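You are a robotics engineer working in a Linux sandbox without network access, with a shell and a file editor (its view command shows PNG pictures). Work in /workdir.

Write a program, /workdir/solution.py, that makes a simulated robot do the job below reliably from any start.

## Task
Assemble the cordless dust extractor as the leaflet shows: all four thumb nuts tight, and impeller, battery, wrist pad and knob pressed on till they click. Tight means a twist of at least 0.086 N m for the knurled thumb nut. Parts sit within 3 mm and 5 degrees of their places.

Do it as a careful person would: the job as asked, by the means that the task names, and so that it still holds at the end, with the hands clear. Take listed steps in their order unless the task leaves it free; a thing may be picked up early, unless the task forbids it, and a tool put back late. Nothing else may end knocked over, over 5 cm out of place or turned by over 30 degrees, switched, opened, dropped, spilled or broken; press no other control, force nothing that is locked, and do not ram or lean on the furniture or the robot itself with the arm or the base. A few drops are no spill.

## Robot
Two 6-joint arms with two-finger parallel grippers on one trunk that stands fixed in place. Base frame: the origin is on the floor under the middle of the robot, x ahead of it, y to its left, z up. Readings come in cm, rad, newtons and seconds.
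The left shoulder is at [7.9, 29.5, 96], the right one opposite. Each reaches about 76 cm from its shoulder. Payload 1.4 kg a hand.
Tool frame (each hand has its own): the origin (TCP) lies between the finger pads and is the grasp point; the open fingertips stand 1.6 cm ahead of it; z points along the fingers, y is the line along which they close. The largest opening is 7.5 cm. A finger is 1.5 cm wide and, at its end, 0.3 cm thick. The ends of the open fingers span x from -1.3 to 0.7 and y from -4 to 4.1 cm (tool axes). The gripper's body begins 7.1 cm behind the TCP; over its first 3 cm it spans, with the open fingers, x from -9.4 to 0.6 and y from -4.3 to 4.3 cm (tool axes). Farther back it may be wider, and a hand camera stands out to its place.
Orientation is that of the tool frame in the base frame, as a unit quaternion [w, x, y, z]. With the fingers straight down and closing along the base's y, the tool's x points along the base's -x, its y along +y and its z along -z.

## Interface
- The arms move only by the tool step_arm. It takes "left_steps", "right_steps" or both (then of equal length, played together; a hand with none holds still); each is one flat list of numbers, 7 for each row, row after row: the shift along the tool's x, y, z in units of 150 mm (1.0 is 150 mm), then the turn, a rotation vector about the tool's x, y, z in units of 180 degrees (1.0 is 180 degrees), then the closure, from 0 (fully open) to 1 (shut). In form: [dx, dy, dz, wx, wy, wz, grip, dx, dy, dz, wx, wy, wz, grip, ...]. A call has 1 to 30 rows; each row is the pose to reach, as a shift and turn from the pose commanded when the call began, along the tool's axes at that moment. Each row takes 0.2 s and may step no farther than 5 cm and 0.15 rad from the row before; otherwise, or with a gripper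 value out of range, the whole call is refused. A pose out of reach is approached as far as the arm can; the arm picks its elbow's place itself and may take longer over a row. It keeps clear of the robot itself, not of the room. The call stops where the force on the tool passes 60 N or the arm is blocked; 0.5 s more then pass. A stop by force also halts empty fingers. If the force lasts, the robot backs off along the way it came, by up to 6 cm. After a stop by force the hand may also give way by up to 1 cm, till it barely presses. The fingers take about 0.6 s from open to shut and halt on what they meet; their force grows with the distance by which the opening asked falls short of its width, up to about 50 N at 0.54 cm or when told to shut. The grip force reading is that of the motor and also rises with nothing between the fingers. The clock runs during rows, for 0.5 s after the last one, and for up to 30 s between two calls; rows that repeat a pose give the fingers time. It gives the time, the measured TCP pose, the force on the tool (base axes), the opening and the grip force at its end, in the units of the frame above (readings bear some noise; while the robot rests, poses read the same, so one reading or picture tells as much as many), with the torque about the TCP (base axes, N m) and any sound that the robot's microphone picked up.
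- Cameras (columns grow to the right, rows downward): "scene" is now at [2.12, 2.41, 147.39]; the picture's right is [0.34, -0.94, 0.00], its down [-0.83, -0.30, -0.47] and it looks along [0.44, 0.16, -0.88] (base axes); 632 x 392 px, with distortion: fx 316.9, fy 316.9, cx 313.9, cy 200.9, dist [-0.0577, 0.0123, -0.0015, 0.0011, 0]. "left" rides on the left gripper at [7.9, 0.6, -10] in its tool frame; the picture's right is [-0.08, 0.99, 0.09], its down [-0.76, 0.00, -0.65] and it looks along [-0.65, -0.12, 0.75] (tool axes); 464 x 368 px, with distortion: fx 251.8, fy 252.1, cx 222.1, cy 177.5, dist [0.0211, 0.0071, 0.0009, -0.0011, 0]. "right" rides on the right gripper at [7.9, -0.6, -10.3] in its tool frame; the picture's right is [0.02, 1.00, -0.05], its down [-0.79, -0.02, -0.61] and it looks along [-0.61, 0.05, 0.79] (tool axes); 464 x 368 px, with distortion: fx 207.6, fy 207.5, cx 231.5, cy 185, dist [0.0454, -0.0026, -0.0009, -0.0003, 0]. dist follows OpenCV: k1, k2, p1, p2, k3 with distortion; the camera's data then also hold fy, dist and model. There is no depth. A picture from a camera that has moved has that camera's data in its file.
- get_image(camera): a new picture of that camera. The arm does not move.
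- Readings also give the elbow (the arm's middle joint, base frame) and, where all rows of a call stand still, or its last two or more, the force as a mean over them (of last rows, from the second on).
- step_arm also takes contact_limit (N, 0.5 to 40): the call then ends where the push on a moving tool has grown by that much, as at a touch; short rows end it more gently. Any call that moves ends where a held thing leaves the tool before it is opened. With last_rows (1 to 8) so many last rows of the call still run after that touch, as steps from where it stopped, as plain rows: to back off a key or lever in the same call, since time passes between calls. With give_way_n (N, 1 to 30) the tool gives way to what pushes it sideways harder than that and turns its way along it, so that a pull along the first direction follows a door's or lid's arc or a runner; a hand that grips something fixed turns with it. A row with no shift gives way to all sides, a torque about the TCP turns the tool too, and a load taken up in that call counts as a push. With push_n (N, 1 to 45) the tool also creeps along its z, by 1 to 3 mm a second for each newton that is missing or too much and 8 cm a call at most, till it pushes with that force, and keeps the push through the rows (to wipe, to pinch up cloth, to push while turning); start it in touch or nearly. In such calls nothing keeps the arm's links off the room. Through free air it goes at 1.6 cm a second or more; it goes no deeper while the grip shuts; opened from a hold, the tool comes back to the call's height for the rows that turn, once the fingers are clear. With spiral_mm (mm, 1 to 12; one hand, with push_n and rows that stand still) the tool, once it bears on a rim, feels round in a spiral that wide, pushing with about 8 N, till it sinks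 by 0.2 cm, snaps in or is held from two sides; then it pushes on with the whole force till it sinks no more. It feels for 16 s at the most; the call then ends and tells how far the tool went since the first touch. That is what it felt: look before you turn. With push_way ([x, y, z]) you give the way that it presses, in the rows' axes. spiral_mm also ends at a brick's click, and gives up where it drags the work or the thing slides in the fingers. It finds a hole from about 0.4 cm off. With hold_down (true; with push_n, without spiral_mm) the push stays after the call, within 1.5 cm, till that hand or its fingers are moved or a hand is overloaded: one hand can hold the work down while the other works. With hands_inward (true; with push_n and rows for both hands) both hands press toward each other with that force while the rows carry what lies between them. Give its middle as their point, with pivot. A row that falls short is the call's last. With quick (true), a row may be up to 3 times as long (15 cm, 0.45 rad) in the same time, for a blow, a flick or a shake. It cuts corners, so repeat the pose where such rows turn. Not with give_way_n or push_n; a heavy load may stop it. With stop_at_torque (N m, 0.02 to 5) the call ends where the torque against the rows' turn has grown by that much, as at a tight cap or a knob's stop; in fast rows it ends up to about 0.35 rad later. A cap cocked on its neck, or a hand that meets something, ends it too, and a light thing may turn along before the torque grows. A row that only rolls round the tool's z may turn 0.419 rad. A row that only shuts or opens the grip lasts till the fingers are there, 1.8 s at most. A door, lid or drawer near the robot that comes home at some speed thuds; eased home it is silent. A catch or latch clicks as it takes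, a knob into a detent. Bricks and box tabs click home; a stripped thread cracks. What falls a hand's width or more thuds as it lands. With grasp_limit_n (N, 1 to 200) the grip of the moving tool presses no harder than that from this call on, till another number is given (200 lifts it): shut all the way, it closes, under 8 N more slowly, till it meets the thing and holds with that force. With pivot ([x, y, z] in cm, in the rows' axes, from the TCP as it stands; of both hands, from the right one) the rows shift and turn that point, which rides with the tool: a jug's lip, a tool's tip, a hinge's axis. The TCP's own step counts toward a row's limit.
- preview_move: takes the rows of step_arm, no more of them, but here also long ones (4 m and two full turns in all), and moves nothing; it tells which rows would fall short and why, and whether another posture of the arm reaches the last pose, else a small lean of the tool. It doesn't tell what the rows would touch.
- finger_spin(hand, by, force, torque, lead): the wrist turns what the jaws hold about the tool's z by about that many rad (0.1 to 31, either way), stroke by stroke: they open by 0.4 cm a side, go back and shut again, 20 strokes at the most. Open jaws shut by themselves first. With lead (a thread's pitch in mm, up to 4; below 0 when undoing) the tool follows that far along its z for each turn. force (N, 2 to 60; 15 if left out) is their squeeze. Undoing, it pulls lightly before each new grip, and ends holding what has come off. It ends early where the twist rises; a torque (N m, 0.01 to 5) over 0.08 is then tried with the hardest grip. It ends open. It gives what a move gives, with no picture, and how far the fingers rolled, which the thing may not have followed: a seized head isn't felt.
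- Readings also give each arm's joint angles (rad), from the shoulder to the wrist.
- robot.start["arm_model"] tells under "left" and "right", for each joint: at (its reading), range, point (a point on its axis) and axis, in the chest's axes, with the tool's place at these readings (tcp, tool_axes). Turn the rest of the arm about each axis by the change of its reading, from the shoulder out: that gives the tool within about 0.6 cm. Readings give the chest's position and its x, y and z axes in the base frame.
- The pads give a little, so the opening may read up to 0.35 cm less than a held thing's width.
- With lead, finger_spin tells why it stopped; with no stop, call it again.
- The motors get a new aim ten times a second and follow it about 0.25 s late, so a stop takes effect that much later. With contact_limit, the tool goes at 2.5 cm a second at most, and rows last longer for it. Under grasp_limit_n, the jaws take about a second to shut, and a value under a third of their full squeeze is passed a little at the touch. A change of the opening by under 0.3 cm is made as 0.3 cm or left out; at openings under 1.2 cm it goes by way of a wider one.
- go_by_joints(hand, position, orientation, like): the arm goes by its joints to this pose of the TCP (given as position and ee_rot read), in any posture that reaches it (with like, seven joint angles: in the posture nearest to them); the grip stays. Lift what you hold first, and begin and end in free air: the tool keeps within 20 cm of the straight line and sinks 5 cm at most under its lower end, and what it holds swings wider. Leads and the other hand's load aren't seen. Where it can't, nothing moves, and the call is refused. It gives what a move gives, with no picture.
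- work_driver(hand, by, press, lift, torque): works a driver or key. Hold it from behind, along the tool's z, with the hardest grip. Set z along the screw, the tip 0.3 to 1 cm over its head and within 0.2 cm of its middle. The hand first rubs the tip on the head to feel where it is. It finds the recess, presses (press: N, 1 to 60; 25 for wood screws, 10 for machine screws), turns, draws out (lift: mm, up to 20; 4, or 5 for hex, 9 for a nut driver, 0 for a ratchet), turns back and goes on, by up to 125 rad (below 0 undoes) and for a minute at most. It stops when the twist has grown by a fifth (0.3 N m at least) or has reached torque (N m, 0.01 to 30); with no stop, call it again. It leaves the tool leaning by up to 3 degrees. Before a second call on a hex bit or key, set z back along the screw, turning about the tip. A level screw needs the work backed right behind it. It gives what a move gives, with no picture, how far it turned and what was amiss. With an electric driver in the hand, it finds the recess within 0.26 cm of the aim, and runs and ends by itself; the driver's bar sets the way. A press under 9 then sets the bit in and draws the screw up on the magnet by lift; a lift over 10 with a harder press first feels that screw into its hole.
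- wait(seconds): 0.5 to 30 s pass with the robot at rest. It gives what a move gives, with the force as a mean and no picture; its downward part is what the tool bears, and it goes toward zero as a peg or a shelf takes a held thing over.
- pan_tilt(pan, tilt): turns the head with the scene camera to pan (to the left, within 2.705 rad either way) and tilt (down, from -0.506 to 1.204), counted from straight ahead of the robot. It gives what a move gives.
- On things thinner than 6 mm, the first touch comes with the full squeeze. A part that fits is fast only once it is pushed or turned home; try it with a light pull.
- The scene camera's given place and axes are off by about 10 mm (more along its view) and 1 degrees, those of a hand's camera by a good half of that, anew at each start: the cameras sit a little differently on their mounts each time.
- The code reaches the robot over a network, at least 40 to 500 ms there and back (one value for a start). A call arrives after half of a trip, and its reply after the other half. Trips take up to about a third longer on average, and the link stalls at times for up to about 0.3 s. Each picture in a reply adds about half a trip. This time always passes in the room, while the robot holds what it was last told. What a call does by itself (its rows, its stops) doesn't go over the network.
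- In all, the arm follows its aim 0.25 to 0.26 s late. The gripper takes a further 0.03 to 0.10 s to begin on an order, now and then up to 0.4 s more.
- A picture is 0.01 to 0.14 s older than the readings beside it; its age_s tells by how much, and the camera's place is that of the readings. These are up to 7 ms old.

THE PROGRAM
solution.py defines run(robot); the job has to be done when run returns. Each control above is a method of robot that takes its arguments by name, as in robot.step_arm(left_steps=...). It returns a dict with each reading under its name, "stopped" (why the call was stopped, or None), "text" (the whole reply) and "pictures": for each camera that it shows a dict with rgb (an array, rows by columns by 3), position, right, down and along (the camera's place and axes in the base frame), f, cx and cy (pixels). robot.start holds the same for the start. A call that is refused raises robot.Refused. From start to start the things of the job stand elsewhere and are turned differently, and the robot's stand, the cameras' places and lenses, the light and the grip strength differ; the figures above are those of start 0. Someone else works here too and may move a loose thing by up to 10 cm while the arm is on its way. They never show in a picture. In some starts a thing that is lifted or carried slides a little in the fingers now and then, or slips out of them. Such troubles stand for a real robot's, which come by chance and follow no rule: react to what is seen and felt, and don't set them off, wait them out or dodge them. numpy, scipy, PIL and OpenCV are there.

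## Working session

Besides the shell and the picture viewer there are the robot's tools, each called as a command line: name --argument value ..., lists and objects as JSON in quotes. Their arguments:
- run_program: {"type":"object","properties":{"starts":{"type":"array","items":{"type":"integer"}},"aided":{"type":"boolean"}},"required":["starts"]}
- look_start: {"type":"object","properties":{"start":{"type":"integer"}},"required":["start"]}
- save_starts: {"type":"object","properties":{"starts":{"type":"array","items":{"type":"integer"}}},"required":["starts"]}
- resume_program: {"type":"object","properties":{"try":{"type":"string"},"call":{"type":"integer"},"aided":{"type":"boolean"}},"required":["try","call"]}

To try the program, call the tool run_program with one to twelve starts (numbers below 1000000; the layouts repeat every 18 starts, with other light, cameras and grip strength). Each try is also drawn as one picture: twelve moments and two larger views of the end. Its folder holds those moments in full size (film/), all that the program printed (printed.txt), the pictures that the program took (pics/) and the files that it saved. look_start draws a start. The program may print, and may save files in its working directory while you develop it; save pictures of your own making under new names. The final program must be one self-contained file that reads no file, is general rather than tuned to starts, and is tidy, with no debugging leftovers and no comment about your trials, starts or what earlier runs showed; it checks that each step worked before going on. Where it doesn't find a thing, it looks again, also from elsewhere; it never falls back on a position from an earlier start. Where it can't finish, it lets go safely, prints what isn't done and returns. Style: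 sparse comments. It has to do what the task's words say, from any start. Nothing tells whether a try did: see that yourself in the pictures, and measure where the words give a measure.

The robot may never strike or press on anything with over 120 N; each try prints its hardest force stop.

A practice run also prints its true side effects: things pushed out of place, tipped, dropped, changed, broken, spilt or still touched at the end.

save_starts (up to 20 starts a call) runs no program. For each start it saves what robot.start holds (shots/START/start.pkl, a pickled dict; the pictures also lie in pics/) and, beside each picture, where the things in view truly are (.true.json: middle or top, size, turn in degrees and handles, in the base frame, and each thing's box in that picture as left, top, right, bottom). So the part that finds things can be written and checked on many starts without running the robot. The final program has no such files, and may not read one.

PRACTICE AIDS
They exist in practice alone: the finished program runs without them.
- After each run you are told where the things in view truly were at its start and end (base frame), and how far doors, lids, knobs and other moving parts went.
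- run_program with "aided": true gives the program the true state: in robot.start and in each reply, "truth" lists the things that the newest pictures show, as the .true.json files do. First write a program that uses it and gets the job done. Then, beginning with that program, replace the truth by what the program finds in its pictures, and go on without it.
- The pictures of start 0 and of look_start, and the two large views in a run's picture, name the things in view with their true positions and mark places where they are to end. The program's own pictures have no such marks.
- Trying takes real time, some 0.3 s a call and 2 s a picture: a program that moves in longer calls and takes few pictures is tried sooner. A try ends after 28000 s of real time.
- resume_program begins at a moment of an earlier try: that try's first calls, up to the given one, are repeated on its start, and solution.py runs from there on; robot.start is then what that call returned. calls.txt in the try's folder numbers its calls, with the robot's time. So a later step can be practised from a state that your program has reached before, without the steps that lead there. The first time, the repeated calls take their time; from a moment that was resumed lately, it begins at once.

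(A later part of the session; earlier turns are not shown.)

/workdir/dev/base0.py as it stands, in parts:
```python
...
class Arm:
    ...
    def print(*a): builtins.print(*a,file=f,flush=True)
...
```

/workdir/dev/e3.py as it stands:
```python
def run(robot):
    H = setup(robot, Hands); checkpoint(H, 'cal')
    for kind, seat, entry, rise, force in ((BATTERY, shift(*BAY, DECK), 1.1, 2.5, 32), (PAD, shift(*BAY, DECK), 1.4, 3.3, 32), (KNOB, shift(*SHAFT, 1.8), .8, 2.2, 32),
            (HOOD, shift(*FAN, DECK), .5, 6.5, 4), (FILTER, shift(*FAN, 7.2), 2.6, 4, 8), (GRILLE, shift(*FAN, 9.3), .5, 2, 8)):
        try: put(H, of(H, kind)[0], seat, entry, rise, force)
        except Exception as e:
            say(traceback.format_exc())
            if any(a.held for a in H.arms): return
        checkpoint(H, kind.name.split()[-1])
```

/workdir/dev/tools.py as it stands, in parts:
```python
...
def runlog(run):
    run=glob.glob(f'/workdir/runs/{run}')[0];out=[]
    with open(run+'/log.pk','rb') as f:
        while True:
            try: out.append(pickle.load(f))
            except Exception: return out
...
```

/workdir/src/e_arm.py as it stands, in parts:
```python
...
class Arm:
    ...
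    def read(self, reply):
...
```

View /workdir/start0/pics/000_scene.png

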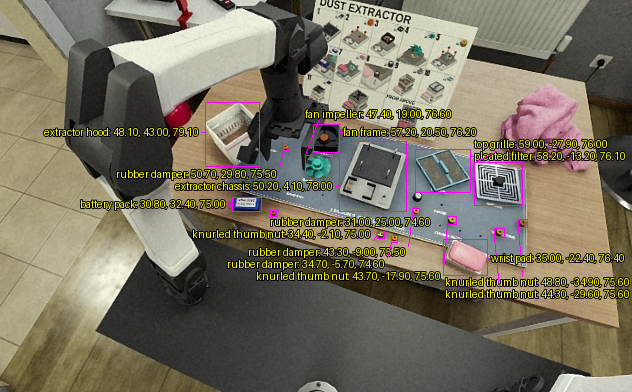

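```bash
cd /workdir && ls runs | tail -40 && cat runs/015_start9/out.txt | cut -c1-190 | sed -n 1,140p
```

```text
006_start9
007_start14
007_start9
008_start11
008_start12
008_start6
008_start7
009_start11
010_start11
010_start9
011_start11
012_start11
012_start9
013_start11
014_start11
015_start11
015_start6
015_start9
016_start18
016_start19
016_start20
016_start21
016_start22
016_start23
016_start24
016_start25
016_start26
016_start28
016_start31
016_start33
017_start0
017_start12
017_start19
017_start20
017_start22
017_start24
017_start31
017_start32
017_start34
017_start8
  11.4 cal 0 0.9 0.98 524 [-4.0 1.9 -1.0 mm | -0.3 0.4 2.1]
  14.1 cal 1 0.94 1.0 520 [-0.8 -0.1 0.2 mm | 0.0 0.1 0.1]
  17.2 cal 2 0.96 1.0 507 [0.5 0.9 0.4 mm | 0.2 -0.1 -0.2]
  21.3 cal 3 0.9 0.98 530 [0.8 -0.5 0.5 mm | 0.2 0.0 -0.5]
  25.1 cal 4 0.92 0.98 414 [1.0 -0.4 -0.3 mm | 0.1 -0.2 -0.3]
  28.3 cal 5 0.88 0.99 468 [-0.0 0.7 0.1 mm | 0.2 -0.1 0.4]
  28.3 [ 0.08 -0.04 -0.11] [ -3.63 -17.23  -0.66  -5.97  -3.26   2.48  -0.5   -7.34  30.09   0.     1.1    0.59   8.48  14.21   4.91] [ 0.1  -0.2   0.06] [ 1.29 -3.43 -3.11]
  28.3 [[  0.     0.     0.     0.     0.     0.  ]
 [  7.87  22.59  11.8   15.74  15.73  16.84]
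 [ -7.   -24.75 -18.59 -16.01 -16.26 -15.87]]
  37.7 cal 6 1.0 1.0 577 [-12.2 8.3 -2.8 mm | 0.1 4.3 0.9]
  40.4 cal 7 0.99 1.0 533 [0.8 0.2 -0.8 mm | 0.2 0.0 0.5]
  43.4 cal 8 0.98 1.0 513 [1.0 1.0 0.0 mm | 0.1 -0.1 0.1]
  47.4 cal 9 0.96 1.0 546 [-0.5 -0.7 0.3 mm | -0.1 0.0 -0.4]
  51.3 cal 10 0.92 1.0 505 [-0.0 -2.0 1.5 mm | -0.3 -0.1 -0.4]
  54.4 cal 11 0.94 1.0 518 [1.8 -0.9 0.6 mm | -0.2 -0.2 0.4]
  54.4 [-1.22 -0.46  0.01] [  1.49 -13.91  -0.23   2.07  -4.47   2.64 -47.17  37.28 -21.22   0.     1.16   0.5    7.57  13.65   4.86] [-0.07 -0.37 -0.13] [ -6.18 -11.48  -7.29]
  54.4 [[  0.     0.     0.     0.     0.     0.  ]
 [  8.65  22.46  14.9   14.94  15.05  18.52]
 [ -8.04 -24.71 -21.01 -13.89 -10.58 -16.11]]
  54.4 CHECKPOINT cal call 28
  54.4 plan 0.07 3.93
  54.4 PICK battery left (22.50 37.40 74.20 | 0.0 0.0 y59.0) pitch 10.0
  54.4 travel left (22.60 37.57 79.25 | -5.1 -8.5 y59.0) short 0.0 ends 7.1 1.67
  59.8   loose 12 battery (np.float64(0.95), 180, '[-3.3 1.8 2.9 mm | 0.2 0.3 0.4]')
  59.8   line_up [21.0 16.7 0.0 mm | 5.0 -7.4 0.7] height 2.31
  61.8    trim [0.5 -0.8 0.0 mm | -0.3 -0.2 -0.2] [ 0.51 33.39 -0.   -0.88 -5.61 -4.75] [0. 0. 0. 0. 0. 0.]
  63.1    trim [-0.5 -0.6 0.0 mm | -0.2 0.1 -0.3] [ 0.36 32.04 -0.    1.59 -1.74 -4.83] [ 0.    0.    0.    0.   -0.87  0.  ]
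  63.1   loose 13 battery (np.float64(0.95), 181, '[1.1 0.1 -0.5 mm | -0.4 -0.2 -0.4]')
  63.1   line_up [1.0 -0.1 0.0 mm | -0.5 -0.3 -0.6] height 0.56
  65.2   dipped [-1.2 -0.1 -0.2 mm | 0.5 0.3 0.6]
  67.4   gripped 3.66 30.2 [-0.1 -0.1 -0.1 mm | -0.0 0.0 0.0]
  68.9   held 14 battery 0.93 163 [-0.3 0.0 -0.0 mm | 0.2 0.0 -0.9]
  68.9 travel left (33.74 3.13 81.23 | 1.3 9.6 y-101.6) short 0.0 ends 1.65 2.5
  78.3   held 15 battery 0.95 168 [0.2 0.0 -0.1 mm | 0.0 0.3 -0.1]
  78.3   chassis 15 0.94 314 [-1.5 0.1 0.2 mm | 0.1 0.1 -0.2]
  78.3   line_up [4.0 -3.9 0.0 mm | -1.7 -1.3 -0.3] height 1.59
  80.1    trim [-0.4 1.0 0.0 mm | 0.6 -0.2 0.0] [ 1.33 20.3  -0.    3.29  4.87  2.7 ] [0. 0. 0. 0. 0. 0.]
  81.4    trim [0.2 0.7 0.0 mm | 0.4 -0.1 0.2] [ 0.32 19.85 -0.    0.9   4.34  3.68] [0.16 0.   0.   1.45 2.17 0.  ]
  82.7    trim [-0.4 0.9 0.0 mm | 0.4 -0.0 0.2] [ 0.37 20.71 -0.    2.7   2.89  3.72] [0.   0.   0.   0.   3.61 0.  ]
  84.1    trim [-0.8 0.4 0.0 mm | 0.3 0.1 0.2] [ 0.48 20.83 -0.    2.65 -0.39  3.77] [0.   0.   0.   1.32 3.61 0.  ]
  85.5    trim [-0.2 -0.4 0.0 mm | 0.1 -0.0 0.2] [ 0.48 20.78 -0.   -0.81 -0.41  3.71] [0.   0.   0.   1.32 0.   0.  ]
  85.5   held 16 battery 0.96 169 [0.1 0.0 -0.1 mm | -0.1 0.1 -0.1]
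  85.5   chassis 16 0.88 287 [0.5 -0.6 0.3 mm | -0.0 0.0 0.1]
  85.5   line_up [0.2 -1.2 0.0 mm | -0.1 0.0 0.2] height 0.78
  85.5    trim [0.2 -1.2 0.0 mm | -0.1 0.0 0.2] [ 0.28 20.7  -0.   -3.95 -1.98  4.06] [0. 0. 0. 0. 0. 0.]
  87.3    trim [1.0 -0.1 0.0 mm | 0.3 -0.2 0.2] [ 0.05 20.5  -0.   -3.14  4.66  4.01] [ 0.    0.    0.   -1.57  0.    0.  ]
  88.7    trim [-1.5 2.2 0.0 mm | 0.8 0.4 0.2] [ 0.14 20.83 -0.    8.69  2.46  4.2 ] [ 0.    0.    0.   -1.57  1.23  0.  ]
  90.0    trim [-0.6 0.9 0.0 mm | 0.4 0.2 0.2] [ 0.17 20.81 -0.    3.29  1.35  4.14] [0.   0.   0.   1.65 1.9  0.  ]
  91.4    trim [0.6 -0.6 0.0 mm | 0.1 -0.1 0.2] [ 0.16 20.71 -0.   -3.47  1.31  4.04] [0.   0.   0.   1.65 0.   0.  ]
  92.7    trim [0.0 0.1 0.0 mm | 0.3 0.0 0.2] [ 0.17 20.76 -0.   -0.39  1.33  4.08] [ 0.   0.   0.  -0.2  0.   0. ]
  92.7   held 17 battery 0.95 168 [0.0 0.0 0.0 mm | -0.0 0.1 0.0]
  92.7   chassis 17 0.91 297 [0.1 -0.4 0.3 mm | -0.1 0.0 0.0]
  92.7   line_up [0.1 -0.4 0.0 mm | 0.1 0.1 0.3] height 0.74
  95.0   held 18 battery 0.96 169 [0.1 0.0 -0.1 mm | -0.1 0.0 0.0]
  95.0   chassis 18 0.95 241 [-0.0 -0.0 -0.3 mm | -0.0 0.0 0.0]
  95.0 DIP [-1.3 0.1 12.0 mm | 0.3 0.1 -0.3] ('(-2.07 -6.26 2.20 | 0.0 0.0 y-1.0)', 1) [-1.6, 1.6, 1.8] w 3.66
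  97.3   held 19 battery 0.97 171 [-0.0 -0.0 -0.0 mm | 0.0 -0.1 0.1]
  97.3   chassis 19 0.95 238 [0.4 -0.6 -0.5 mm | -0.1 0.0 -0.0]
  97.3 IN [-1.2 -0.2 10.7 mm | 0.3 -0.0 0.1] ('(-2.07 -6.26 2.10 | 0.0 0.0 y0.0)', 1) [-0.7, 1.8, 8.0] w 3.66
 103.5   held 20 battery 0.95 168 [0.0 0.0 0.0 mm | 0.0 0.0 -0.1]
 103.5   chassis 20 0.96 240 [-0.0 -0.2 -0.5 mm | -0.1 0.0 -0.1]
 103.5 WIGGLE [-1.2 -0.1 10.3 mm | 0.4 -0.0 0.3] ('(-2.07 -6.26 2.10 | 0.0 0.0 y0.0)', 1) [-0.5, 0.5, 7.3] w 3.66
 105.2   held 21 battery 0.95 169 [-0.1 -0.0 0.0 mm | -0.0 -0.1 0.1]
 105.2   chassis 21 0.96 234 [-0.5 0.2 -1.4 mm | -0.0 0.1 0.1]
 105.2 PRESS8 [-1.1 -0.2 7.1 mm | 0.3 -0.1 0.2] ('(-2.07 -6.26 1.80 | 0.0 0.0 y0.0)', 1) [-0.3, 0.6, 13.7] w 3.66
 106.9   held 22 battery 0.95 168 [-0.1 0.0 0.0 mm | -0.1 -0.2 -0.1]
 106.9   chassis 22 0.96 231 [-0.2 -0.3 -2.1 mm | 0.0 0.1 0.0]
 106.9 PRESS16 [-1.0 -0.1 6.4 mm | 0.3 -0.4 0.2] ('(-2.07 -6.26 1.70 | 0.0 0.0 y0.0)', 1) [0.1, -1.2, 21.6] w 3.66
 108.7   !! left None {'heard': 'snap'}
 108.7   held 23 battery 0.9 160 [-0.1 -0.0 -0.9 mm | 0.2 0.5 0.3]
 108.7   chassis 23 0.98 228 [-0.5 0.4 -3.1 mm | 0.1 0.3 0.1]
 108.7 PRESS24 [-0.5 0.0 1.2 mm | 0.1 0.1 -0.0] ('(-1.97 -6.25 1.40 | 0.0 0.0 y0.0)', 0) [-0.9, -0.3, 28.2] w 3.66
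 110.5   held 24 battery 0.9 160 [0.4 -0.0 -0.3 mm | 0.1 0.4 -0.1]
 110.5   chassis 24 0.72 167 [-2.1 3.3 -5.1 mm | -0.1 -0.2 0.5]
 110.5 PRESS32 [-0.7 -0.2 -0.6 mm | -1.1 1.2 -0.4] ('(-1.97 -6.25 1.40 | 0.0 0.0 y0.0)', 0) [0.0, 0.7, 33.6] w 3.66
 115.2 END ('(-1.97 -6.25 1.40 | 0.0 0.0 y0.0)', 0)
 115.2 CHECKPOINT battery call 70
 115.2 plan 0.06 2.43
 115.2 PICK wrist pad right (30.40 -26.30 75.10 | 0.0 0.0 y-7.0) pitch 5.0
 115.2 travel left (25.91 47.94 97.65 | 4.7 3.2 y34.4) short 0.0 ends 1.34 12.54
 121.4 travel right (30.30 -26.29 81.75 | 5.0 -0.6 y-7.0) short 0.0 ends 12.68 1.65
 124.4   loose 26 wrist pad (np.float64(0.96), 245, '[1.5 -0.6 2.6 mm | 0.1 -0.1 0.3]')
 124.4   line_up [29.2 2.8 0.0 mm | 1.4 -9.9 0.7] height 3.66
 126.8    trim [-0.1 -0.5 0.0 mm | -0.1 -0.0 -0.4] [-0.84 22.26  0.    0.8   3.22  6.3 ] [0. 0. 0. 0. 0. 0.]
 128.1    trim [-0.5 0.0 0.0 mm | 0.2 0.1 0.1] [-0.48 21.82  0.    1.87 -1.59 -1.48] [0. 0. 0. 0. 0. 0.]
 128.1   loose 27 wrist pad (np.float64(0.89), 197, '[-0.4 -0.6 -1.1 mm | -0.5 0.1 -0.2]')
 128.1   line_up [-0.1 -0.3 0.0 mm | -0.3 -0.0 -0.1] height 0.61
 130.3   dipped [0.2 0.2 0.1 mm | 0.3 0.0 0.1]
 132.4   gripped 5.02 29.8 [-0.0 -0.0 -0.0 mm | -0.0 0.0 -0.0]
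 134.2   held 28 wrist pad 0.85 173 [-0.3 0.1 0.1 mm | -0.0 0.1 -0.1]
 134.2 travel right (33.33 3.24 81.83 | 0.2 4.9 y88.2) short 0.0 ends 4.21 1.4
 140.4   held 29 wrist pad 0.95 194 [0.1 -0.0 -0.3 mm | -0.1 0.0 0.1]
 140.4   chassis 29 0.91 162 [3.8 -1.5 0.0 mm | -0.1 -0.0 -1.0]
 140.4   line_up [8.2 2.5 -0.0 mm | 1.3 -1.2 -0.5] height 1.71
 142.5    trim [-0.1 -0.4 0.0 mm | 0.1 0.1 -0.5] [-1.1  19.64  0.    0.7  -0.32  7.71] [0. 0. 0. 0. 0. 0.]
 143.8    trim [0.4 -0.3 0.0 mm | 0.0 0.1 0.1] [-1.01 17.39 -0.    0.11 -0.09 -2.12] [0. 0. 0. 0. 0. 0.]
 143.8   held 30 wrist pad 0.94 191 [0.0 0.1 -0.1 mm | -0.2 0.0 -0.1]
 143.8   chassis 30 1.0 138 [1.4 0.2 -0.4 mm | -0.1 -0.0 0.4]
 143.8   line_up [1.8 -0.3 0.0 mm | 0.1 -0.1 0.4] height 0.78
 143.8    trim [1.8 -0.3 0.0 mm | 0.1 -0.1 0.4] [-1.85 18.74 -0.   -2.66  2.72 -8.22] [0. 0. 0. 0. 0. 0.]
 145.6    trim [-0.1 -0.7 0.0 mm | 0.0 0.3 -0.3] [-1.48 18.52  0.    1.95 -0.94  3.16] [-0.74  0.    0.    0.    0.    0.  ]
 146.9    trim [0.9 0.7 -0.0 mm | 0.3 0.1 -0.2] [-1.39 18.07 -0.   -4.14 -1.07  3.  ] [-2.43  0.    0.    0.    0.    0.  ]
 148.3    trim [-0.5 -0.2 0.0 mm | 0.1 0.3 -0.2] [-0.88 18.29 -0.    1.6  -2.84  2.95] [-2.87  0.    0.    0.    0.    0.  ]
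 149.6    trim [0.7 1.1 0.0 mm | 0.3 0.0 -0.2] [-0.7  18.4  -0.   -5.02 -2.01  2.65] [ 0.    0.    0.    0.   -1.01  0.  ]
 151.0    trim [-0.9 -1.3 0.0 mm | -0.2 0.3 -0.2] [-0.73 17.97  0.    5.44 -0.56  2.79] [ 0.    0.    0.    0.   -1.29  0.  ]
 152.4   held 31 wrist pad 0.92 188 [0.0 -0.1 -0.0 mm | 0.2 -0.1 0.0]
 152.4   chassis 31 1.0 135 [-0.9 1.0 -0.9 mm | -0.1 0.0 -0.1]
 152.4   line_up [-1.1 1.0 0.0 mm | -0.0 0.4 -0.3] height 0.79
 152.4    trim [-1.1 1.0 0.0 mm | -0.0 0.4 -0.3] [ 0.69 18.63 -0.   -0.68 -5.14  5.61] [0. 0. 0. 0. 0. 0.]
 154.2    trim [0.2 1.4 0.0 mm | 0.0 0.1 0.1] [ 0.61 18.83 -0.   -4.2  -2.42 -0.51] [ 0.    0.    0.    0.   -1.21  0.  ]
 155.6    trim [-0.9 -0.2 0.0 mm | -0.3 0.4 0.2] [ 0.63 18.7  -0.    2.86 -2.26 -2.6 ] [ 0.    0.    0.    0.   -3.34  0.  ]
 157.0    trim [0.8 0.9 0.0 mm | -0.1 -0.1 0.2] [ 0.49 18.82 -0.   -4.14  1.19 -2.91] [ 0.    0.    0.    0.   -3.34  0.  ]
 158.3    trim [-0.0 -0.2 0.0 mm | -0.4 0.1 0.2] [ 0.49 18.72 -0.    0.98  1.17 -2.82] [0. 0. 0. 0. 0. 0.]
 158.3   held 32 wrist pad 0.91 186 [-0.0 0.0 0.0 mm | -0.1 -0.0 0.0]
 158.3   chassis 32 0.88 137 [-0.4 -1.0 -0.7 mm | -0.1 -0.0 -0.1]
 158.3   line_up [-0.5 -1.3 0.0 mm | -0.4 0.0 0.1] height 0.77
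 158.3    trim [-0.5 -1.3 0.0 mm | -0.4 0.0 0.1] [ 0.32 18.55  0.    4.78  2.45 -1.83] [0. 0. 0. 0. 0. 0.]
 160.1    trim [0.9 1.0 0.0 mm | 0.1 -0.3 0.1] [ 0.5  19.31 -0.   -4.77  1.25 -2.04] [0.   0.   0.   0.   0.63 0.  ]
 161.4    trim [-0.9 -1.1 0.0 mm | -0.4 0.1 0.1] [ 0.64 18.69  0.    5.34  1.06 -1.9 ] [0. 0. 0. 0. 0. 0.]
 162.8    trim [1.2 1.5 0.0 mm | 0.2 -0.3 0.2] [ 0.62 19.31 -0.   -6.72  1.09 -2.13] [0. 0. 0. 0. 0. 0.]
 164.1    trim [-0.8 -1.1 0.0 mm | -0.4 0.1 0.1] [ 0.64 18.64  0.    5.06  1.06 -1.91] [0. 0. 0. 0. 0. 0.]
 165.4    trim [1.0 1.3 0.0 mm | 0.2 -0.3 0.2] [ 0.62 18.8  -0.   -5.65  1.09 -2.11] [0. 0. 0. 0. 0. 0.]
 166.8   held 33 wrist pad 0.92 188 [-0.0 -0.0 0.0 mm | 0.1 0.0 -0.0]
 166.8   chassis 33 0.88 137 [0.3 -0.2 -0.7 mm | -0.1 -0.0 0.0]
 166.8   line_up [-0.5 -1.3 0.0 mm | -0.4 0.2 0.2] height 0.77
 166.8    trim [-0.5 -1.3 0.0 mm | -0.4 0.2 0.2] [-0.06 18.44 -0.    5.05  1.19 -3.11] [0. 0. 0. 0. 0. 0.]
 168.6    trim [1.5 1.3 0.0 mm | 0.2 -0.3 0.2] [-0.08 19.2  -0.   -6.73  1.24 -3.33] [0. 0. 0. 0. 0. 0.]
 169.9    trim [-0.3 -0.9 0.0 mm | -0.3 0.1 0.2] [-0.06 18.67 -0.    3.56  1.2  -3.14] [0. 0. 0. 0. 0. 0.]
 171.3    trim [1.5 1.4 0.0 mm | 0.2 -0.3 0.2] [-0.08 19.11 -0.   -7.03  1.24 -3.33] [0. 0. 0. 0. 0. 0.]
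 172.6    trim [-0.0 -0.6 0.0 mm | -0.2 0.1 0.2] [-0.06 18.94 -0.    2.16  1.2  -3.16] [0. 0. 0. 0. 0. 0.]
 174.0    trim [0.1 -0.4 0.0 mm | -0.2 0.0 0.2] [ 0.03 18.52 -0.    1.32  1.06 -3.22] [0.   0.   0.   0.66 0.   0.  ]
 174.0   held 34 wrist pad 0.92 188 [0.0 0.0 -0.1 mm | -0.1 0.0 -0.0]
 174.0   chassis 34 1.0 139 [0.3 0.3 -0.7 mm | -0.1 -0.0 0.1]
 174.0   line_up [0.3 -0.1 0.0 mm | -0.2 -0.1 0.3] height 0.78
 176.2   held 35 wrist pad 0.93 189 [-0.0 -0.0 0.0 mm | 0.1 0.1 0.1]
 176.2   chassis 35 1.0 93 [0.4 -0.4 -0.2 mm | 0.0 -0.1 -0.0]
 176.2 DIP [0.0 -1.0 12.3 mm | -0.1 -0.1 -0.4] ('(-1.97 -6.25 2.50 | 0.0 0.0 y179.0)', 0) [-1.6, -1.1, 1.6] w 5.02
 178.4   held 36 wrist pad 0.94 191 [-0.0 0.0 -0.0 mm | 0.1 -0.1 -0.0]
 178.4   chassis 36 1.0 119 [-0.4 0.2 -1.0 mm | -0.0 -0.0 -0.1]
```

```bash
cd /workdir && cat > /tmp/t1.py <<'E'
exec(open('/workdir/dev/tools.py').read())
np.set_printoptions(precision=1)
L=[d for d in runlog('015_start9') if d['kind']=='reply']
for a,b in zip(L,L[1:]):
    if 142<b['clock']<175 or 80<b['clock']<93:
        print('%.1f'%b['clock'],'aim-before',(b['aim']-a['motor'])[[0,3,4,5]]*1e3,'moved',(b['motor']-a['motor'])[[0,3,4,5]]*1e3,'lag',(b['aim']-b['motor'])[[0,3,4,5]]*1e3, 'prevlag',(a['aim']-a['motor'])[[3]]*1e3)
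E
python3 /tmp/t1.py
```

```text
80.1 aim-before [-14.6 -53.8 -17.9 -25.2] moved [ -9.  -48.7 -12.6 -15.2] lag [ -5.6  -5.   -5.3 -10. ] prevlag [-9.6]
81.4 aim-before [14.  22.3 24.9  0. ] moved [ 6.9 -0.3  5.7 -0.3] lag [ 7.1 22.6 19.2  0.3] prevlag [-5.]
82.7 aim-before [ 0.   0.  22.9  0. ] moved [-2.1 -0.7  1.6  0.2] lag [ 2.1  0.7 21.3 -0.2] prevlag [22.6]
84.1 aim-before [ 0.  21.7 22.9  0. ] moved [-1.8  1.4  3.6 -0.1] lag [ 1.8 20.3 19.3  0.1] prevlag [0.7]
85.5 aim-before [ 0.  21.6  0.   0. ] moved [-0.1  3.7 -2.  -0. ] lag [ 0.1 17.9  2.   0. ] prevlag [20.3]
87.3 aim-before [  0.  -14.8 -16.8   0. ] moved [ 0.2 -2.3 -8.9  1. ] lag [ -0.2 -12.5  -7.9  -1. ] prevlag [17.9]
88.7 aim-before [  0.  -13.9  24.7   0. ] moved [ -0.6 -12.    6.1  -0.1] lag [ 0.6 -1.9 18.6  0.1] prevlag [-12.5]
90.0 aim-before [ 0.  27.7 20.1  0. ] moved [0.6 7.1 1.2 0.2] lag [-0.6 20.6 18.9 -0.2] prevlag [-1.9]
91.4 aim-before [ 0.  22.4  0.   0. ] moved [ 0.3  6.9 -0.2 -1. ] lag [-0.3 15.4  0.2  1. ] prevlag [20.6]
92.7 aim-before [  0.  -14.3   0.    0. ] moved [ 0.5 -4.8 -0.4  0.9] lag [-0.5 -9.5  0.4 -0.9] prevlag [15.4]
142.5 aim-before [-20.2 -49.8  22.6 -17.3] moved [-13.3 -31.2   8.6  -8.7] lag [ -7.  -18.6  14.   -8.6] prevlag [-16.8]
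143.8 aim-before [ 0.   0.   0.  25.3] moved [ 1.5 -3.3 -2.1 14. ] lag [-1.5  3.3  2.1 11.3] prevlag [-18.6]
145.6 aim-before [ -8.8 -20.3  20.6 -28.1] moved [ -2.   -4.9   5.3 -15.5] lag [ -6.8 -15.5  15.3 -12.6] prevlag [3.3]
146.9 aim-before [-7.6 19.5  0.   0. ] moved [-0.2  6.7 -0.3  0.4] lag [-7.5 12.9  0.3 -0.4] prevlag [-15.5]
148.3 aim-before [ -9.3 -23.4   0.    0. ] moved [-0.7 -6.8  1.5 -0. ] lag [ -8.5 -16.6  -1.5   0. ] prevlag [12.9]
149.6 aim-before [  0.   19.2 -20.2   0. ] moved [-0.4  8.3 -4.9 -0.1] lag [  0.4  10.9 -15.3   0.1] prevlag [-16.6]
151.0 aim-before [  0.  -24.3 -16.8   0. ] moved [  0.  -12.6  -1.6  -0.3] lag [ -0.  -11.7 -15.2   0.3] prevlag [10.9]
152.4 aim-before [ 0. 23.  0.  0.] moved [-0.6  5.3  2.   0.1] lag [ 0.6 17.8 -2.  -0.1] prevlag [-11.7]
154.2 aim-before [  0.    0.  -20.9  23. ] moved [ 0.4  3.6 -4.9  9.8] lag [ -0.4  -3.6 -16.1  13.2] prevlag [17.8]
155.6 aim-before [  0.  -23.5 -17.4   0. ] moved [ 1.7 -8.7 -0.1  2.3] lag [ -1.7 -14.8 -17.3  -2.3] prevlag [-3.6]
157.0 aim-before [  0.   20.4 -19.4   0. ] moved [-0.5  8.7 -3.8 -1.8] lag [  0.5  11.8 -15.6   1.8] prevlag [-14.8]
158.3 aim-before [  0.  -23.4   0.    0. ] moved [-1.2 -6.7  1.9 -0.1] lag [  1.2 -16.7  -1.9   0.1] prevlag [11.8]
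160.1 aim-before [ 0.  22.4 19.9  0. ] moved [-0.7 12.2  2.7  0. ] lag [ 0.7 10.2 17.2 -0. ] prevlag [-16.7]
161.4 aim-before [  0.  -24.1   0.    0. ] moved [ -0.2 -12.5  -1.5   0.1] lag [  0.2 -11.6   1.5  -0.1] prevlag [10.2]
162.8 aim-before [ 0.  22.9  0.   0. ] moved [ 0.8 14.4  0.4  0.1] lag [-0.8  8.6 -0.4 -0.1] prevlag [-11.6]
164.1 aim-before [  0. -26.   0.   0.] moved [ -0.7 -14.2  -0.1  -0.1] lag [  0.7 -11.8   0.1   0.1] prevlag [8.6]
165.4 aim-before [ 0.  22.6  0.   0. ] moved [ 1.1 12.3  0.1 -0.4] lag [-1.1 10.4 -0.1  0.4] prevlag [-11.8]
166.8 aim-before [  0.  -24.9   0.    0. ] moved [ -0.3 -12.3  -0.4   0.3] lag [  0.3 -12.7   0.4  -0.3] prevlag [10.4]
168.6 aim-before [ 0.  22.6  0.   0. ] moved [ 0.  14.3  0.5 -0.3] lag [-0.   8.3 -0.5  0.3] prevlag [-12.7]
169.9 aim-before [  0. -26.   0.   0.] moved [ -0.8 -12.5  -0.2   0.4] lag [  0.8 -13.5   0.2  -0.4] prevlag [8.3]
171.3 aim-before [ 0.  21.1  0.   0. ] moved [ 0.7 12.6  0.1  0.1] lag [-0.7  8.5 -0.1 -0.1] prevlag [-13.5]
172.6 aim-before [  0.  -26.3   0.    0. ] moved [ -0.4 -10.8   0.1  -0. ] lag [  0.4 -15.5  -0.1   0. ] prevlag [8.5]
174.0 aim-before [ 0.  19.7  0.   0. ] moved [-0.6  1.7 -0.2 -0.1] lag [ 0.6 18.1  0.2  0.1] prevlag [-15.5]
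```

```bash
cd /workdir && for r in 012_start11 012_start9 013_start11 015_start11; do echo == $r; grep -E "PICK|DIP|IN |WIGGLE|DOWN|PRESS|END|!!" runs/$r/out.txt | cut -c1-150 | sed 's/ | 0.0 0.0 y/ y/; s/np.float64//' | head -42; done; echo; grep -E "PICK|DIP|IN |WIGGLE|DOWN|PRESS|END|!!" runs/015_start9/out.txt | cut -c1-150 | sed -n '11,60p'; cat dev/e1.py | tail -22; cat dev/e3.py | head -0
```

```text
== 012_start11
  50.4 PICK damper left (32.20 27.80 75.80 y2.0) pitch 10.0
  71.3 DIP [-0.3 -0.0 37.0 mm | -0.3 0.3 0.5] ('(-3.66 -1.06 5.60 y45.0)', 1) [-1.1, 0.5, 0.8] w 1.3
  73.2 IN [-0.3 0.4 26.9 mm | -0.1 0.1 -0.3] ('(-3.66 -1.06 4.60 y44.0)', 0) [0.0, 0.2, 2.0] w 1.32
  75.7 DOWN [-0.1 0.0 -0.6 mm | -0.1 0.0 0.3] ('(-3.66 -1.06 1.90 y45.0)', 0) [2.7, -0.8, 5.5] w 1.32
  78.9 END ('(-3.66 -1.06 1.90 y45.0)', 0)
  78.9 PICK damper left (27.50 21.80 75.80 y65.0) pitch 10.0
 108.5 DIP [-0.3 -0.3 38.6 mm | -0.2 0.2 -0.1] ('(-3.68 6.09 5.80 y164.0)', 0) [-1.1, 0.7, 1.3] w 1.25
 110.5 IN [0.5 0.5 28.1 mm | -0.3 0.1 0.5] ('(-3.68 6.09 4.70 y163.0)', 0) [0.7, -0.6, 2.7] w 1.27
 112.9 DOWN [0.3 0.2 -0.5 mm | -0.0 0.1 -0.1] ('(-3.48 6.14 1.90 y160.0)', 1) [1.7, -1.3, 4.7] w 1.27
 116.1 END ('(-3.68 6.09 1.90 y161.0)', 0)
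 116.1 PICK damper left (35.20 12.40 75.80 y-125.0) pitch 10.0
 143.3 DIP [-0.8 -0.1 39.1 mm | -0.4 0.8 -0.1] ('(3.50 -1.03 5.70 y-60.0)', 1) [-1.8, 2.0, 1.1] w 1.3
 145.2 IN [0.3 -1.0 28.4 mm | -0.3 0.2 0.5] ('(3.51 -0.94 4.70 y-59.0)', 1) [4.6, -4.1, 0.4] w 1.35
 147.7 DOWN [-0.0 -0.9 0.1 mm | -0.2 0.3 -0.1] ('(3.61 -0.95 1.90 y-60.0)', 0) [2.1, -2.2, 5.1] w 1.35
 150.8 END ('(3.61 -0.95 1.90 y-60.0)', 0)
 150.8 PICK damper left (34.70 18.50 75.80 y135.0) pitch 15.0
 178.5 DIP [-0.7 -0.2 39.7 mm | 0.2 -0.2 -0.1] ('(3.37 6.13 5.90 y-154.0)', 0) [-1.8, 2.5, 2.0] w 1.18
 181.0 IN [0.7 0.4 24.7 mm | -0.2 0.0 0.2] ('(3.58 6.21 4.30 y-154.0)', 1) [-1.2, 1.5, 1.7] w 1.25
 183.3 DOWN [0.4 0.8 -0.3 mm | -0.1 0.1 -0.4] ('(3.48 6.22 1.90 y-154.0)', 1) [5.5, -4.8, 8.5] w 1.25
 186.4 END ('(3.59 6.16 1.90 y-155.0)', 0)
 186.4 PICK fan frame left (49.90 16.30 75.80 y-72.0) pitch 10.0
 220.4 DIP [-0.1 -0.6 30.8 mm | -0.3 0.3 0.1] ('(0.08 2.72 5.70 y0.0)', 1) [-3.1, 3.6, 2.2] w 2.35
 222.5 IN [-1.4 -1.5 15.1 mm | 0.0 0.1 -0.2] ('(-0.05 2.53 4.20 y0.0)', 0) [5.8, -5.4, 0.2] w 2.35
 224.7 DOWN [-1.5 -1.6 1.7 mm | -0.0 -0.1 -0.2] ('(-0.05 2.53 2.90 y0.0)', 0) [-1.9, 0.4, 5.5] w 2.35
 227.9 END ('(-0.05 2.53 2.90 y0.0)', 0)
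 227.9 PICK impeller left (26.70 0.70 75.80 y-146.0) pitch 10.0
 260.8 DIP [1.4 1.0 20.5 mm | 0.9 -0.8 0.1] ('(0.29 2.79 5.20 y-60.0)', 0) [-2.4, 2.2, 4.0] w 2.05
 263.1 IN [1.0 0.7 15.7 mm | 0.6 -0.9 -0.0] ('(0.18 2.70 4.10 y-61.0)', 11) [-2.3, 0.9, 7.6] w 2.08
 269.0 WIGGLE [1.3 0.9 15.8 mm | 0.8 -1.6 0.3] ('(0.19 2.80 4.10 y-61.0)', 11) [-1.2, 1.1, 8.1] w 2.08
 270.5 PRESS8 [1.5 1.0 16.0 mm | 1.0 -2.1 0.7] ('(0.19 2.80 4.10 y-61.0)', 11) [-1.2, 1.5, 14.8] w 2.08
 272.0 PRESS16 [2.9 2.1 12.9 mm | 2.0 -1.9 0.3] ('(0.19 2.80 4.10 y-61.0)', 11) [-4.6, 3.8, 22.4] w 2.08
 276.5 END ('(0.09 2.81 4.10 y-60.0)', 9)
 276.5 PICK thumb nut left (36.10 -16.30 75.80 y-64.0) pitch 20.0
== 012_start9
  54.6 PICK battery left (22.50 37.40 74.20 y59.0) pitch 10.0
 106.7 DIP [-1.3 0.2 11.8 mm | 0.4 0.2 -0.1] ('(-2.07 -6.26 2.30 y-1.0)', 1) [-2.7, 2.7, 3.3] w 3.66
 109.1 IN [-1.2 0.1 10.9 mm | 0.3 0.1 -0.1] ('(-2.07 -6.26 2.20 y-1.0)', 1) [-0.6, -0.8, 7.1] w 3.66
 115.2 WIGGLE [-1.2 0.1 10.1 mm | 0.3 -0.0 -0.2] ('(-2.07 -6.26 2.10 y-1.0)', 1) [0.3, -0.5, 7.8] w 3.66
 117.0 PRESS8 [-1.1 0.1 7.0 mm | 0.3 -0.3 -0.1] ('(-2.07 -6.26 1.80 y-1.0)', 1) [0.1, 0.5, 14.6] w 3.66
 118.7 PRESS16 [-1.0 0.0 6.2 mm | 0.0 -0.3 -0.2] ('(-2.07 -6.26 1.70 y-1.0)', 1) [-1.2, -1.3, 21.2] w 3.66
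 120.5   !! left None {'heard': 'snap'}
 120.5 PRESS24 [-0.5 0.2 1.1 mm | -0.1 0.1 -0.5] ('(-1.97 -6.25 1.40 y-1.0)', 0) [-0.2, -2.0, 28.4] w 3.66
 122.2 PRESS32 [0.0 0.9 -4.2 mm | -0.9 0.8 -0.6] ('(-1.97 -6.25 1.40 y-1.0)', 0) [1.0, -0.8, 34.4] w 3.66
 126.9 END ('(-1.97 -6.25 1.40 y-1.0)', 0)
== 013_start11
 307.5 DIP [1.7 1.6 3.6 mm | -0.3 0.1 -0.0] ('(-3.56 -0.91 5.80 y46.0)', 0) [-1.3, 1.0, 2.9] w 1.65
== 015_start11
  50.4 PICK battery left (33.00 35.40 75.80 y-24.0) pitch 15.0
  70.4 DIP [-1.4 -0.3 10.9 mm | 0.3 -0.1 -0.2] ('(-2.09 -6.27 2.30 y0.0)', 1) [-2.1, 2.1, 1.8] w 3.65
  72.5 IN [-1.1 -0.2 9.3 mm | 0.3 -0.3 -0.3] ('(-2.08 -6.17 2.20 y0.0)', 1) [0.0, -0.5, 9.6] w 3.65
  74.2 DOWN [-1.0 0.1 8.9 mm | 0.0 0.1 0.3] ('(-1.98 -6.18 2.20 y0.0)', 0) [-4.5, 6.6, 8.0] w 3.65
  75.6 PRESS8 [-1.1 -0.0 6.2 mm | -0.1 0.3 0.5] ('(-1.98 -6.18 1.90 y0.0)', 0) [-2.1, 3.8, 13.5] w 3.65
  77.2 PRESS16 [-1.2 -0.1 5.6 mm | -0.1 0.5 0.5] ('(-1.98 -6.18 1.80 y0.0)', 0) [-1.4, 3.2, 21.0] w 3.65
  78.7   !! left None {'heard': 'snap'}
  78.7 PRESS24 [-0.9 -0.1 1.0 mm | -0.2 0.3 0.4] ('(-1.98 -6.18 1.40 y0.0)', 0) [0.0, 2.5, 26.7] w 3.65
  80.2 PRESS32 [-4.1 -2.7 -9.8 mm | -0.7 1.3 0.2] ('(-1.98 -6.18 1.40 y0.0)', 0) [0.3, 1.5, 29.1] w 3.67
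  84.5 END ('(-1.98 -6.18 1.40 y0.0)', 0)
  84.5 PICK wrist pad right (35.30 -31.70 75.80 y102.0) pitch 10.0
 125.9 DIP [0.2 -0.7 12.1 mm | 0.2 -0.1 0.4] ('(-2.09 -6.27 2.50 y0.0)', 0) [-0.9, -1.2, 1.8] w 5.03
 127.8   !! right None {'heard': 'snap'}
 127.8 IN [0.3 -0.1 1.2 mm | -0.0 -0.1 -0.3] ('(-1.98 -6.18 1.40 y-1.0)', 0) [-0.4, 0.6, 2.1] w 5.03
 129.3 DOWN [0.3 -0.1 1.2 mm | 0.0 -0.2 -0.2] ('(-1.98 -6.18 1.40 y0.0)', 0) [0.5, 1.6, 7.5] w 5.03
 130.8 PRESS8 [0.3 -0.3 1.2 mm | 0.1 -0.2 0.0] ('(-1.98 -6.18 1.40 y0.0)', 0) [2.1, 1.2, 16.5] w 5.03
 132.2 PRESS16 [0.3 -0.3 1.2 mm | -0.0 -0.3 -0.0] ('(-1.98 -6.18 1.40 y0.0)', 0) [0.7, 0.3, 23.2] w 5.03
 133.7 PRESS24 [0.7 -0.1 2.0 mm | -0.2 -0.6 -0.0] ('(-1.98 -6.18 1.40 y0.0)', 0) [0.0, -1.4, 27.5] w 5.03
 135.3 PRESS32 [-0.0 -1.1 -7.7 mm | -0.4 -0.2 0.0] ('(-2.08 -6.17 1.40 y0.0)', 0) [-0.5, -1.1, 31.7] w 5.05
 136.8   !! right None {'heard': 'pop'}
 138.1   !! right None {'heard': 'snap'}
 139.6 END ('(-1.98 -6.18 1.40 y0.0)', 0)
 139.6 PICK hood left (47.90 35.60 75.80 y-5.0) pitch 10.0
 182.9 DIP [-0.3 -0.6 1.4 mm | -0.3 0.3 0.1] ('(-0.03 2.63 1.40 y0.0)', 1) [-1.9, 1.0, 1.1] w 0.25
 184.5 IN [-4.6 -5.9 -1.4 mm | 0.4 -0.0 -0.1] ('(0.06 2.62 1.40 y0.0)', 0) [4.5, -3.9, 0.9] w 0.25
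 187.9 END ('(0.06 2.62 1.40 y0.0)', 0)
 187.9 PICK grille right (47.30 -30.90 75.80 y-85.0) pitch 15.0

 115.2 PICK wrist pad right (30.40 -26.30 75.10 | 0.0 0.0 y-7.0) pitch 5.0
 176.2 DIP [0.0 -1.0 12.3 mm | -0.1 -0.1 -0.4] ('(-1.97 -6.25 2.50 | 0.0 0.0 y179.0)', 0) [-1.6, -1.1, 1.6] w 5.02
 178.4 IN [0.4 -1.0 12.3 mm | 0.1 -0.1 -0.1] ('(-1.96 -6.35 2.50 | 0.0 0.0 y179.0)', 0) [0.9, 1.3, 10.0] w 5.02
 180.6 DOWN [0.4 -1.0 12.2 mm | 0.1 -0.2 -0.1] ('(-1.97 -6.25 2.50 | 0.0 0.0 y-180.0)', 0) [-0.4, 2.0, 12.2] w 5.02
 182.3 PRESS8 [-2.0 -0.5 10.2 mm | 0.1 -0.2 -0.1] ('(-1.97 -6.25 2.50 | 0.0 0.0 y-180.0)', 0) [-0.7, 0.6, 18.9] w 5.02
 184.1 PRESS16 [-2.8 -0.6 8.4 mm | 1.6 -0.2 0.3] ('(-1.96 -6.35 2.30 | 0.0 0.0 y-180.0)', 2) [-3.5, -1.3, 24.4] w 5.05
 185.8 PRESS24 [-2.8 -0.3 8.1 mm | 1.4 -1.0 1.4] ('(-1.96 -6.35 2.30 | 0.0 0.0 y-180.0)', 2) [-2.9, 0.5, 29.5] w 5.05
 187.7 PRESS32 [-5.6 -0.3 2.5 mm | 4.5 -0.8 2.1] ('(-2.05 -6.56 1.80 | 0.0 0.0 y-180.0)', 8) [-1.4, 1.7, 35.7] w 5.18
 192.6 END ('(-2.07 -6.26 1.50 | 0.0 0.0 y179.0)', 0)
 192.6 PICK knob left (33.30 -11.40 75.10 | 0.0 0.0 y-69.0) pitch 10.0
 237.7 DIP [1.0 -0.1 6.0 mm | -0.1 0.0 -0.3] ('(4.55 -6.30 2.40 | 0.0 0.0 y-15.0)', 0) [-4.1, 3.5, 3.4] w 2.08
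 239.7 IN [1.1 -0.2 -0.9 mm | 0.0 -0.1 -0.1] ('(4.55 -6.30 1.70 | 0.0 0.0 y-15.0)', 0) [0.5, -1.6, 6.4] w 2.08
 241.4 PRESS8 [1.9 0.0 -1.6 mm | -0.1 -0.1 -0.2] ('(4.54 -6.20 1.70 | 0.0 0.0 y-14.0)', 0) [-0.9, -0.6, 13.1] w 2.08
 243.1   !! left None {'heard': 'snap'}
 243.1 PRESS16 [2.8 -0.1 -3.2 mm | -0.2 -0.1 -0.0] ('(4.55 -6.30 1.60 | 0.0 0.0 y-14.0)', 0) [-1.2, -0.9, 21.0] w 2.08
 244.9 PRESS24 [4.3 -0.0 -4.3 mm | -0.4 0.3 -0.4] ('(4.55 -6.30 1.60 | 0.0 0.0 y-14.0)', 0) [-1.7, -0.8, 27.6] w 2.11
 246.8 PRESS32 [6.4 -0.6 -6.4 mm | -0.7 0.6 -0.7] ('(4.55 -6.30 1.60 | 0.0 0.0 y-14.0)', 0) [-2.4, -1.1, 33.2] w 2.11
 251.7 END ('(4.55 -6.30 1.60 | 0.0 0.0 y-14.0)', 0)
 251.7 PICK hood left (48.20 33.30 75.10 | 0.0 0.0 y-165.0) pitch 10.0
 306.6 DIP [-0.1 0.1 1.9 mm | -0.3 -0.0 0.1] ('(0.02 2.61 1.50 | 0.0 0.0 y-90.0)', 0) [-1.0, 0.4, 0.4] w 0.23
 308.4 IN [-0.6 -0.6 0.6 mm | -0.2 0.2 -0.0] ('(0.02 2.61 1.40 | 0.0 0.0 y-90.0)', 0) [7.2, -3.4, 0.9] w 0.23
 312.1 END ('(0.02 2.61 1.40 | 0.0 0.0 y-90.0)', 0)
 312.1 PICK filter right (43.30 -15.20 75.10 | 0.0 0.0 y-143.0) pitch 5.0
    arm = R
    p = apply(C, [*FAN, PLATE])
    T = grip_pose(p + [0, 0, 1.5], heading(arm, p), 10 * DEG)
    goto(arm, shift(z=9) @ T, 0); line(arm, shift(z=1) @ T); arm.look(); line(arm, shift(z=-.4) @ T, pace=.4)
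    q0 = arm.q; aim0 = arm.aim
    for F in (0, 3, 6, 10, 15, 20, 25, 30, 35, 40, 20, 0):
        tau = jacobian(arm.side, q0, p)[:3].T @ [0, 0, -F / 100]
        why = arm.play([aim0 + tau / arm.STIFFNESS] * 3); r = arm.reply
        say(F, tau, (arm.aim - arm.motor) * 1e3, -jacobian(arm.side, arm.motor).T @ np.r_[np.array(r['right_wrist_force']) / 100, r['right_wrist_torque']], r['right_wrist_force'], showgap(gap(arm.tool, T)))
        if why: say(r['text']); break
        if F in (0, 20, 40): arm.look()
    G = shift(z=3) @ forward(arm.side, arm.motor)
    for dz in (0, .2):
        G = shift(z=dz) @ G
        try:
            r = robot.go_by_joints(hand='right', position=[float(x) for x in G[:3, 3]], orientation=to_quaternion(G[:3, :3]))
            arm.aim = inverse(arm.side, G); arm.read(r); say(r['text'][:200], (arm.aim - arm.motor) * 1e3)
        except robot.Refused as e: say('refused', e)
    for s in (1, -1, 1, -1):
        arm.follow(arm.sweep(arm.q, arm.q - s * np.array([.03, .04, .04, -.06, .05, .05]), 1)); say((arm.aim - arm.motor) * 1e3)
    say(arm.trail * 1e3)
    line(arm, shift(z=9) @ T)
```

```bash
cd /workdir && grep -vE "chassis [0-9]" runs/014_start11/out.txt | cut -c1-150 | sed 's/ | 0.0 0.0 y/ y/' | head -70; ls runs/014_start11 runs/015_start6; tail -5 runs/015_start6/out.txt | cut -c1-200
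```

```text
 437.2 stroke 0 10 [-2.11 -3.43  9.42 -7.13 -2.37  1.63] -0.08 0.04
 438.5     ('(-3.56 -0.91 5.50 y161.0)', 0) -82.0
 444.2 back [ 0.75  0.17 -0.19 -1.19  0.82 -0.72] -0.01 -0.05
 451.7 stroke 1 10 [-2.03 -1.39  1.07 -0.97 -0.85 -3.42] 0.02 0.05
 452.9     ('(-3.56 -0.91 5.50 y23.0)', 0) -82.0
 458.6 back [ 0.03 -1.66  3.55 -6.97 -2.16 -3.34] -0.07 -0.04
 466.2 stroke 2 10 [-2.84 -1.05 -0.54  2.27 -0.98 -5.75] 0.06 0.07
 467.4     ('(-3.66 -0.90 5.50 y-113.0)', 0) -82.0
 473.1 back [ 0.02 -0.42  0.62 -1.41  1.5   1.11] 0.01 -0.09
 480.6 stroke 3 10 [-2.68 -2.62  4.52 -2.28 -2.58 -3.61] 0.0 0.06
 481.9     ('(-3.55 -0.98 5.50 y118.0)', 0) -83.0
 487.6 back [-0.51 -1.78  5.04 -6.42 -0.95  1.1 ] -0.03 -0.02
 494.9 stroke 4 10 [-0.75 -4.21  6.25 -6.48 -2.13 -1.72] -0.04 0.06
 496.1     ('(-3.55 -0.98 5.40 y-23.0)', 0) -83.0
 501.9 back [-1.09 -2.93  5.19 -8.47 -2.16 -1.78] -0.07 -0.07
 509.2 stroke 5 10 [-0.91 -1.44  3.1  -1.69 -1.16 -5.54] 0.03 0.09
 510.4     ('(-3.55 -0.98 5.40 y-162.0)', 0) -83.0
 516.1 back [-0.17 -2.63  7.86 -2.37  0.74 -0.75] -0.05 -0.05
 523.6 stroke 6 10 [ -1.86  -8.41  16.35 -12.84  -1.33  -5.43] -0.07 0.07
 524.8     ('(-3.56 -1.07 5.40 y61.0)', 0) -83.0
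 530.5 back [ 0.01  1.2   0.16 -0.22  0.86  1.82] 0.02 -0.04
 538.0 stroke 7 10 [-2.73 -3.78 -2.02  6.76 -2.72 -3.67] 0.05 0.07
 539.3     ('(-3.56 -1.07 5.40 y43.0)', 0) -83.0
 545.1 back [ 0.14 -4.72  4.31 -2.36  0.8  -0.5 ] -0.04 -0.03
 549.6 stroke 8 10 12.2 [-0.99 -4.41 -4.85  6.42 -0.88  0.05] -0.02 0.1
 551.9 stroke 8 10 10.8 [-0.61 -7.3  -2.73  7.8  -2.16 -1.32] 0.01 0.07
 554.4 stroke 8 10 9.1 [-2.49 -6.28 -9.27 10.85 -5.56 -7.21] 0.06 0.12
 555.7     ('(-3.64 -0.96 5.40 y41.0)', 0) -83.0
 559.0 back [ 0.23  1.05 -1.77  2.61 -0.95  1.16] 0.03 -0.06
 563.5 stroke 9 15 11.9 [-0.43 -2.3  -6.09  7.83 -3.14 -6.25] 0.03 0.11
 565.7 stroke 9 15 14.2 [-0.96 -7.   -2.87  7.42 -3.96 -5.1 ] 0.05 0.12
 568.2 stroke 9 15 11.9 [ -1.25  -7.37  -5.33   8.9   -5.65 -10.99] 0.11 0.14
 569.4     ('(-3.55 -0.98 5.40 y40.0)', 0) -83.0
 572.6 back [ 2.64 -2.3   2.05 -5.73 -0.95 -2.39] -0.05 -0.06
 577.1 stroke 10 20 18.1 [  1.1   -0.81  -2.64   0.48  -2.82 -10.92] 0.1 0.16
 579.3 stroke 10 20 19.9 [-0.52 -0.07 -9.18  8.91 -3.66 -0.24] -0.03 0.09
 581.9 stroke 10 20 20.5 [  1.13  -3.78  -4.68   8.46  -5.58 -16.18] 0.16 0.22
 583.1     ('(-3.56 -1.07 5.40 y30.0)', 0) -83.0
 586.4 back [ 1.84  1.08  0.03  0.43  1.32 -0.64] -0.0 -0.06
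 590.9 stroke 11 25 23.2 [  0.14  -1.95  -0.45   0.34  -6.65 -20.44] 0.21 0.25
 593.2 stroke 11 25 22.3 [ 1.2   0.16 -7.35 10.32  0.11 -6.86] 0.03 0.13
 595.6 stroke 11 25 24.8 [  0.07  -1.45  -5.45   9.66  -5.69 -18.12] 0.17 0.2
 596.9     ('(-3.56 -1.07 5.40 y26.0)', 0) -83.0
 600.0 back [ 0.12 -3.62  3.31 -3.04 -2.16  0.23] -0.03 -0.04
 605.0 stroke 12 30 28.8 [ -0.18   0.39  -5.99   5.41  -5.03 -15.94] 0.13 0.23
 607.2 stroke 12 30 29.7 [  0.15  -1.08  -4.55   4.96  -5.2  -17.33] 0.16 0.22
 609.6 stroke 12 30 32.2 [-1.35 -2.01 -5.06  7.77 -2.03 -2.23] 0.01 0.06
 610.9     ('(-3.55 -0.98 5.40 y19.0)', 0) -83.0
 614.2 back [-0.78 -4.49  1.67 -3.56  0.74  0.19] -0.02 0.0
 618.7 stroke 13 40 34.8 [-0.32 -1.79 -4.72  5.12 -5.12 -9.42] 0.08 0.07
 621.0 stroke 13 40 32.0 [  1.13  -6.71   3.05  -0.13  -7.02 -21.07] 0.24 0.26
 623.4 stroke 13 40 33.1 [-0.68 -4.12 -3.64  6.27 -5.92 -7.18] 0.07 0.11
 624.7     ('(-3.64 -0.96 5.40 y17.0)', 0) -83.0
 628.2 back [ 2.19 -4.    1.73 -4.71 -0.2  -0.67] -0.04 -0.04
 632.7 stroke 14 50 50.2 [ 0.13 -3.66 -1.33  3.03 -2.91 -2.04] 0.02 0.09
 635.0 stroke 14 50 49.9 [  1.96  -4.69   0.58  -1.11 -10.92 -40.33] 0.42 0.34
 637.4 stroke 14 50 49.8 [  0.06  -4.63   0.15   8.88  -8.95 -40.14] 0.4 0.38
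runs/014_start11:
calls.txt
film
film.png
log.pk
out.txt
pics
printed.txt
solution.py

runs/015_start6:
calls.txt
cp_battery.pkl
cp_cal.pkl
cp_hood.pkl
cp_knob.pkl
cp_pad.pkl
film
film.png
log.pk
out.txt
pics
printed.txt
solution.py
    ~~~~~~~~~~~~~~~^^^^^^^^^^^^^
  File "solution.py", line 992, in sight_held
    raise Trouble(f"the {kind.name} has shifted in the fingers")
<run_path>.Trouble: the filter has shifted in the fingers
```

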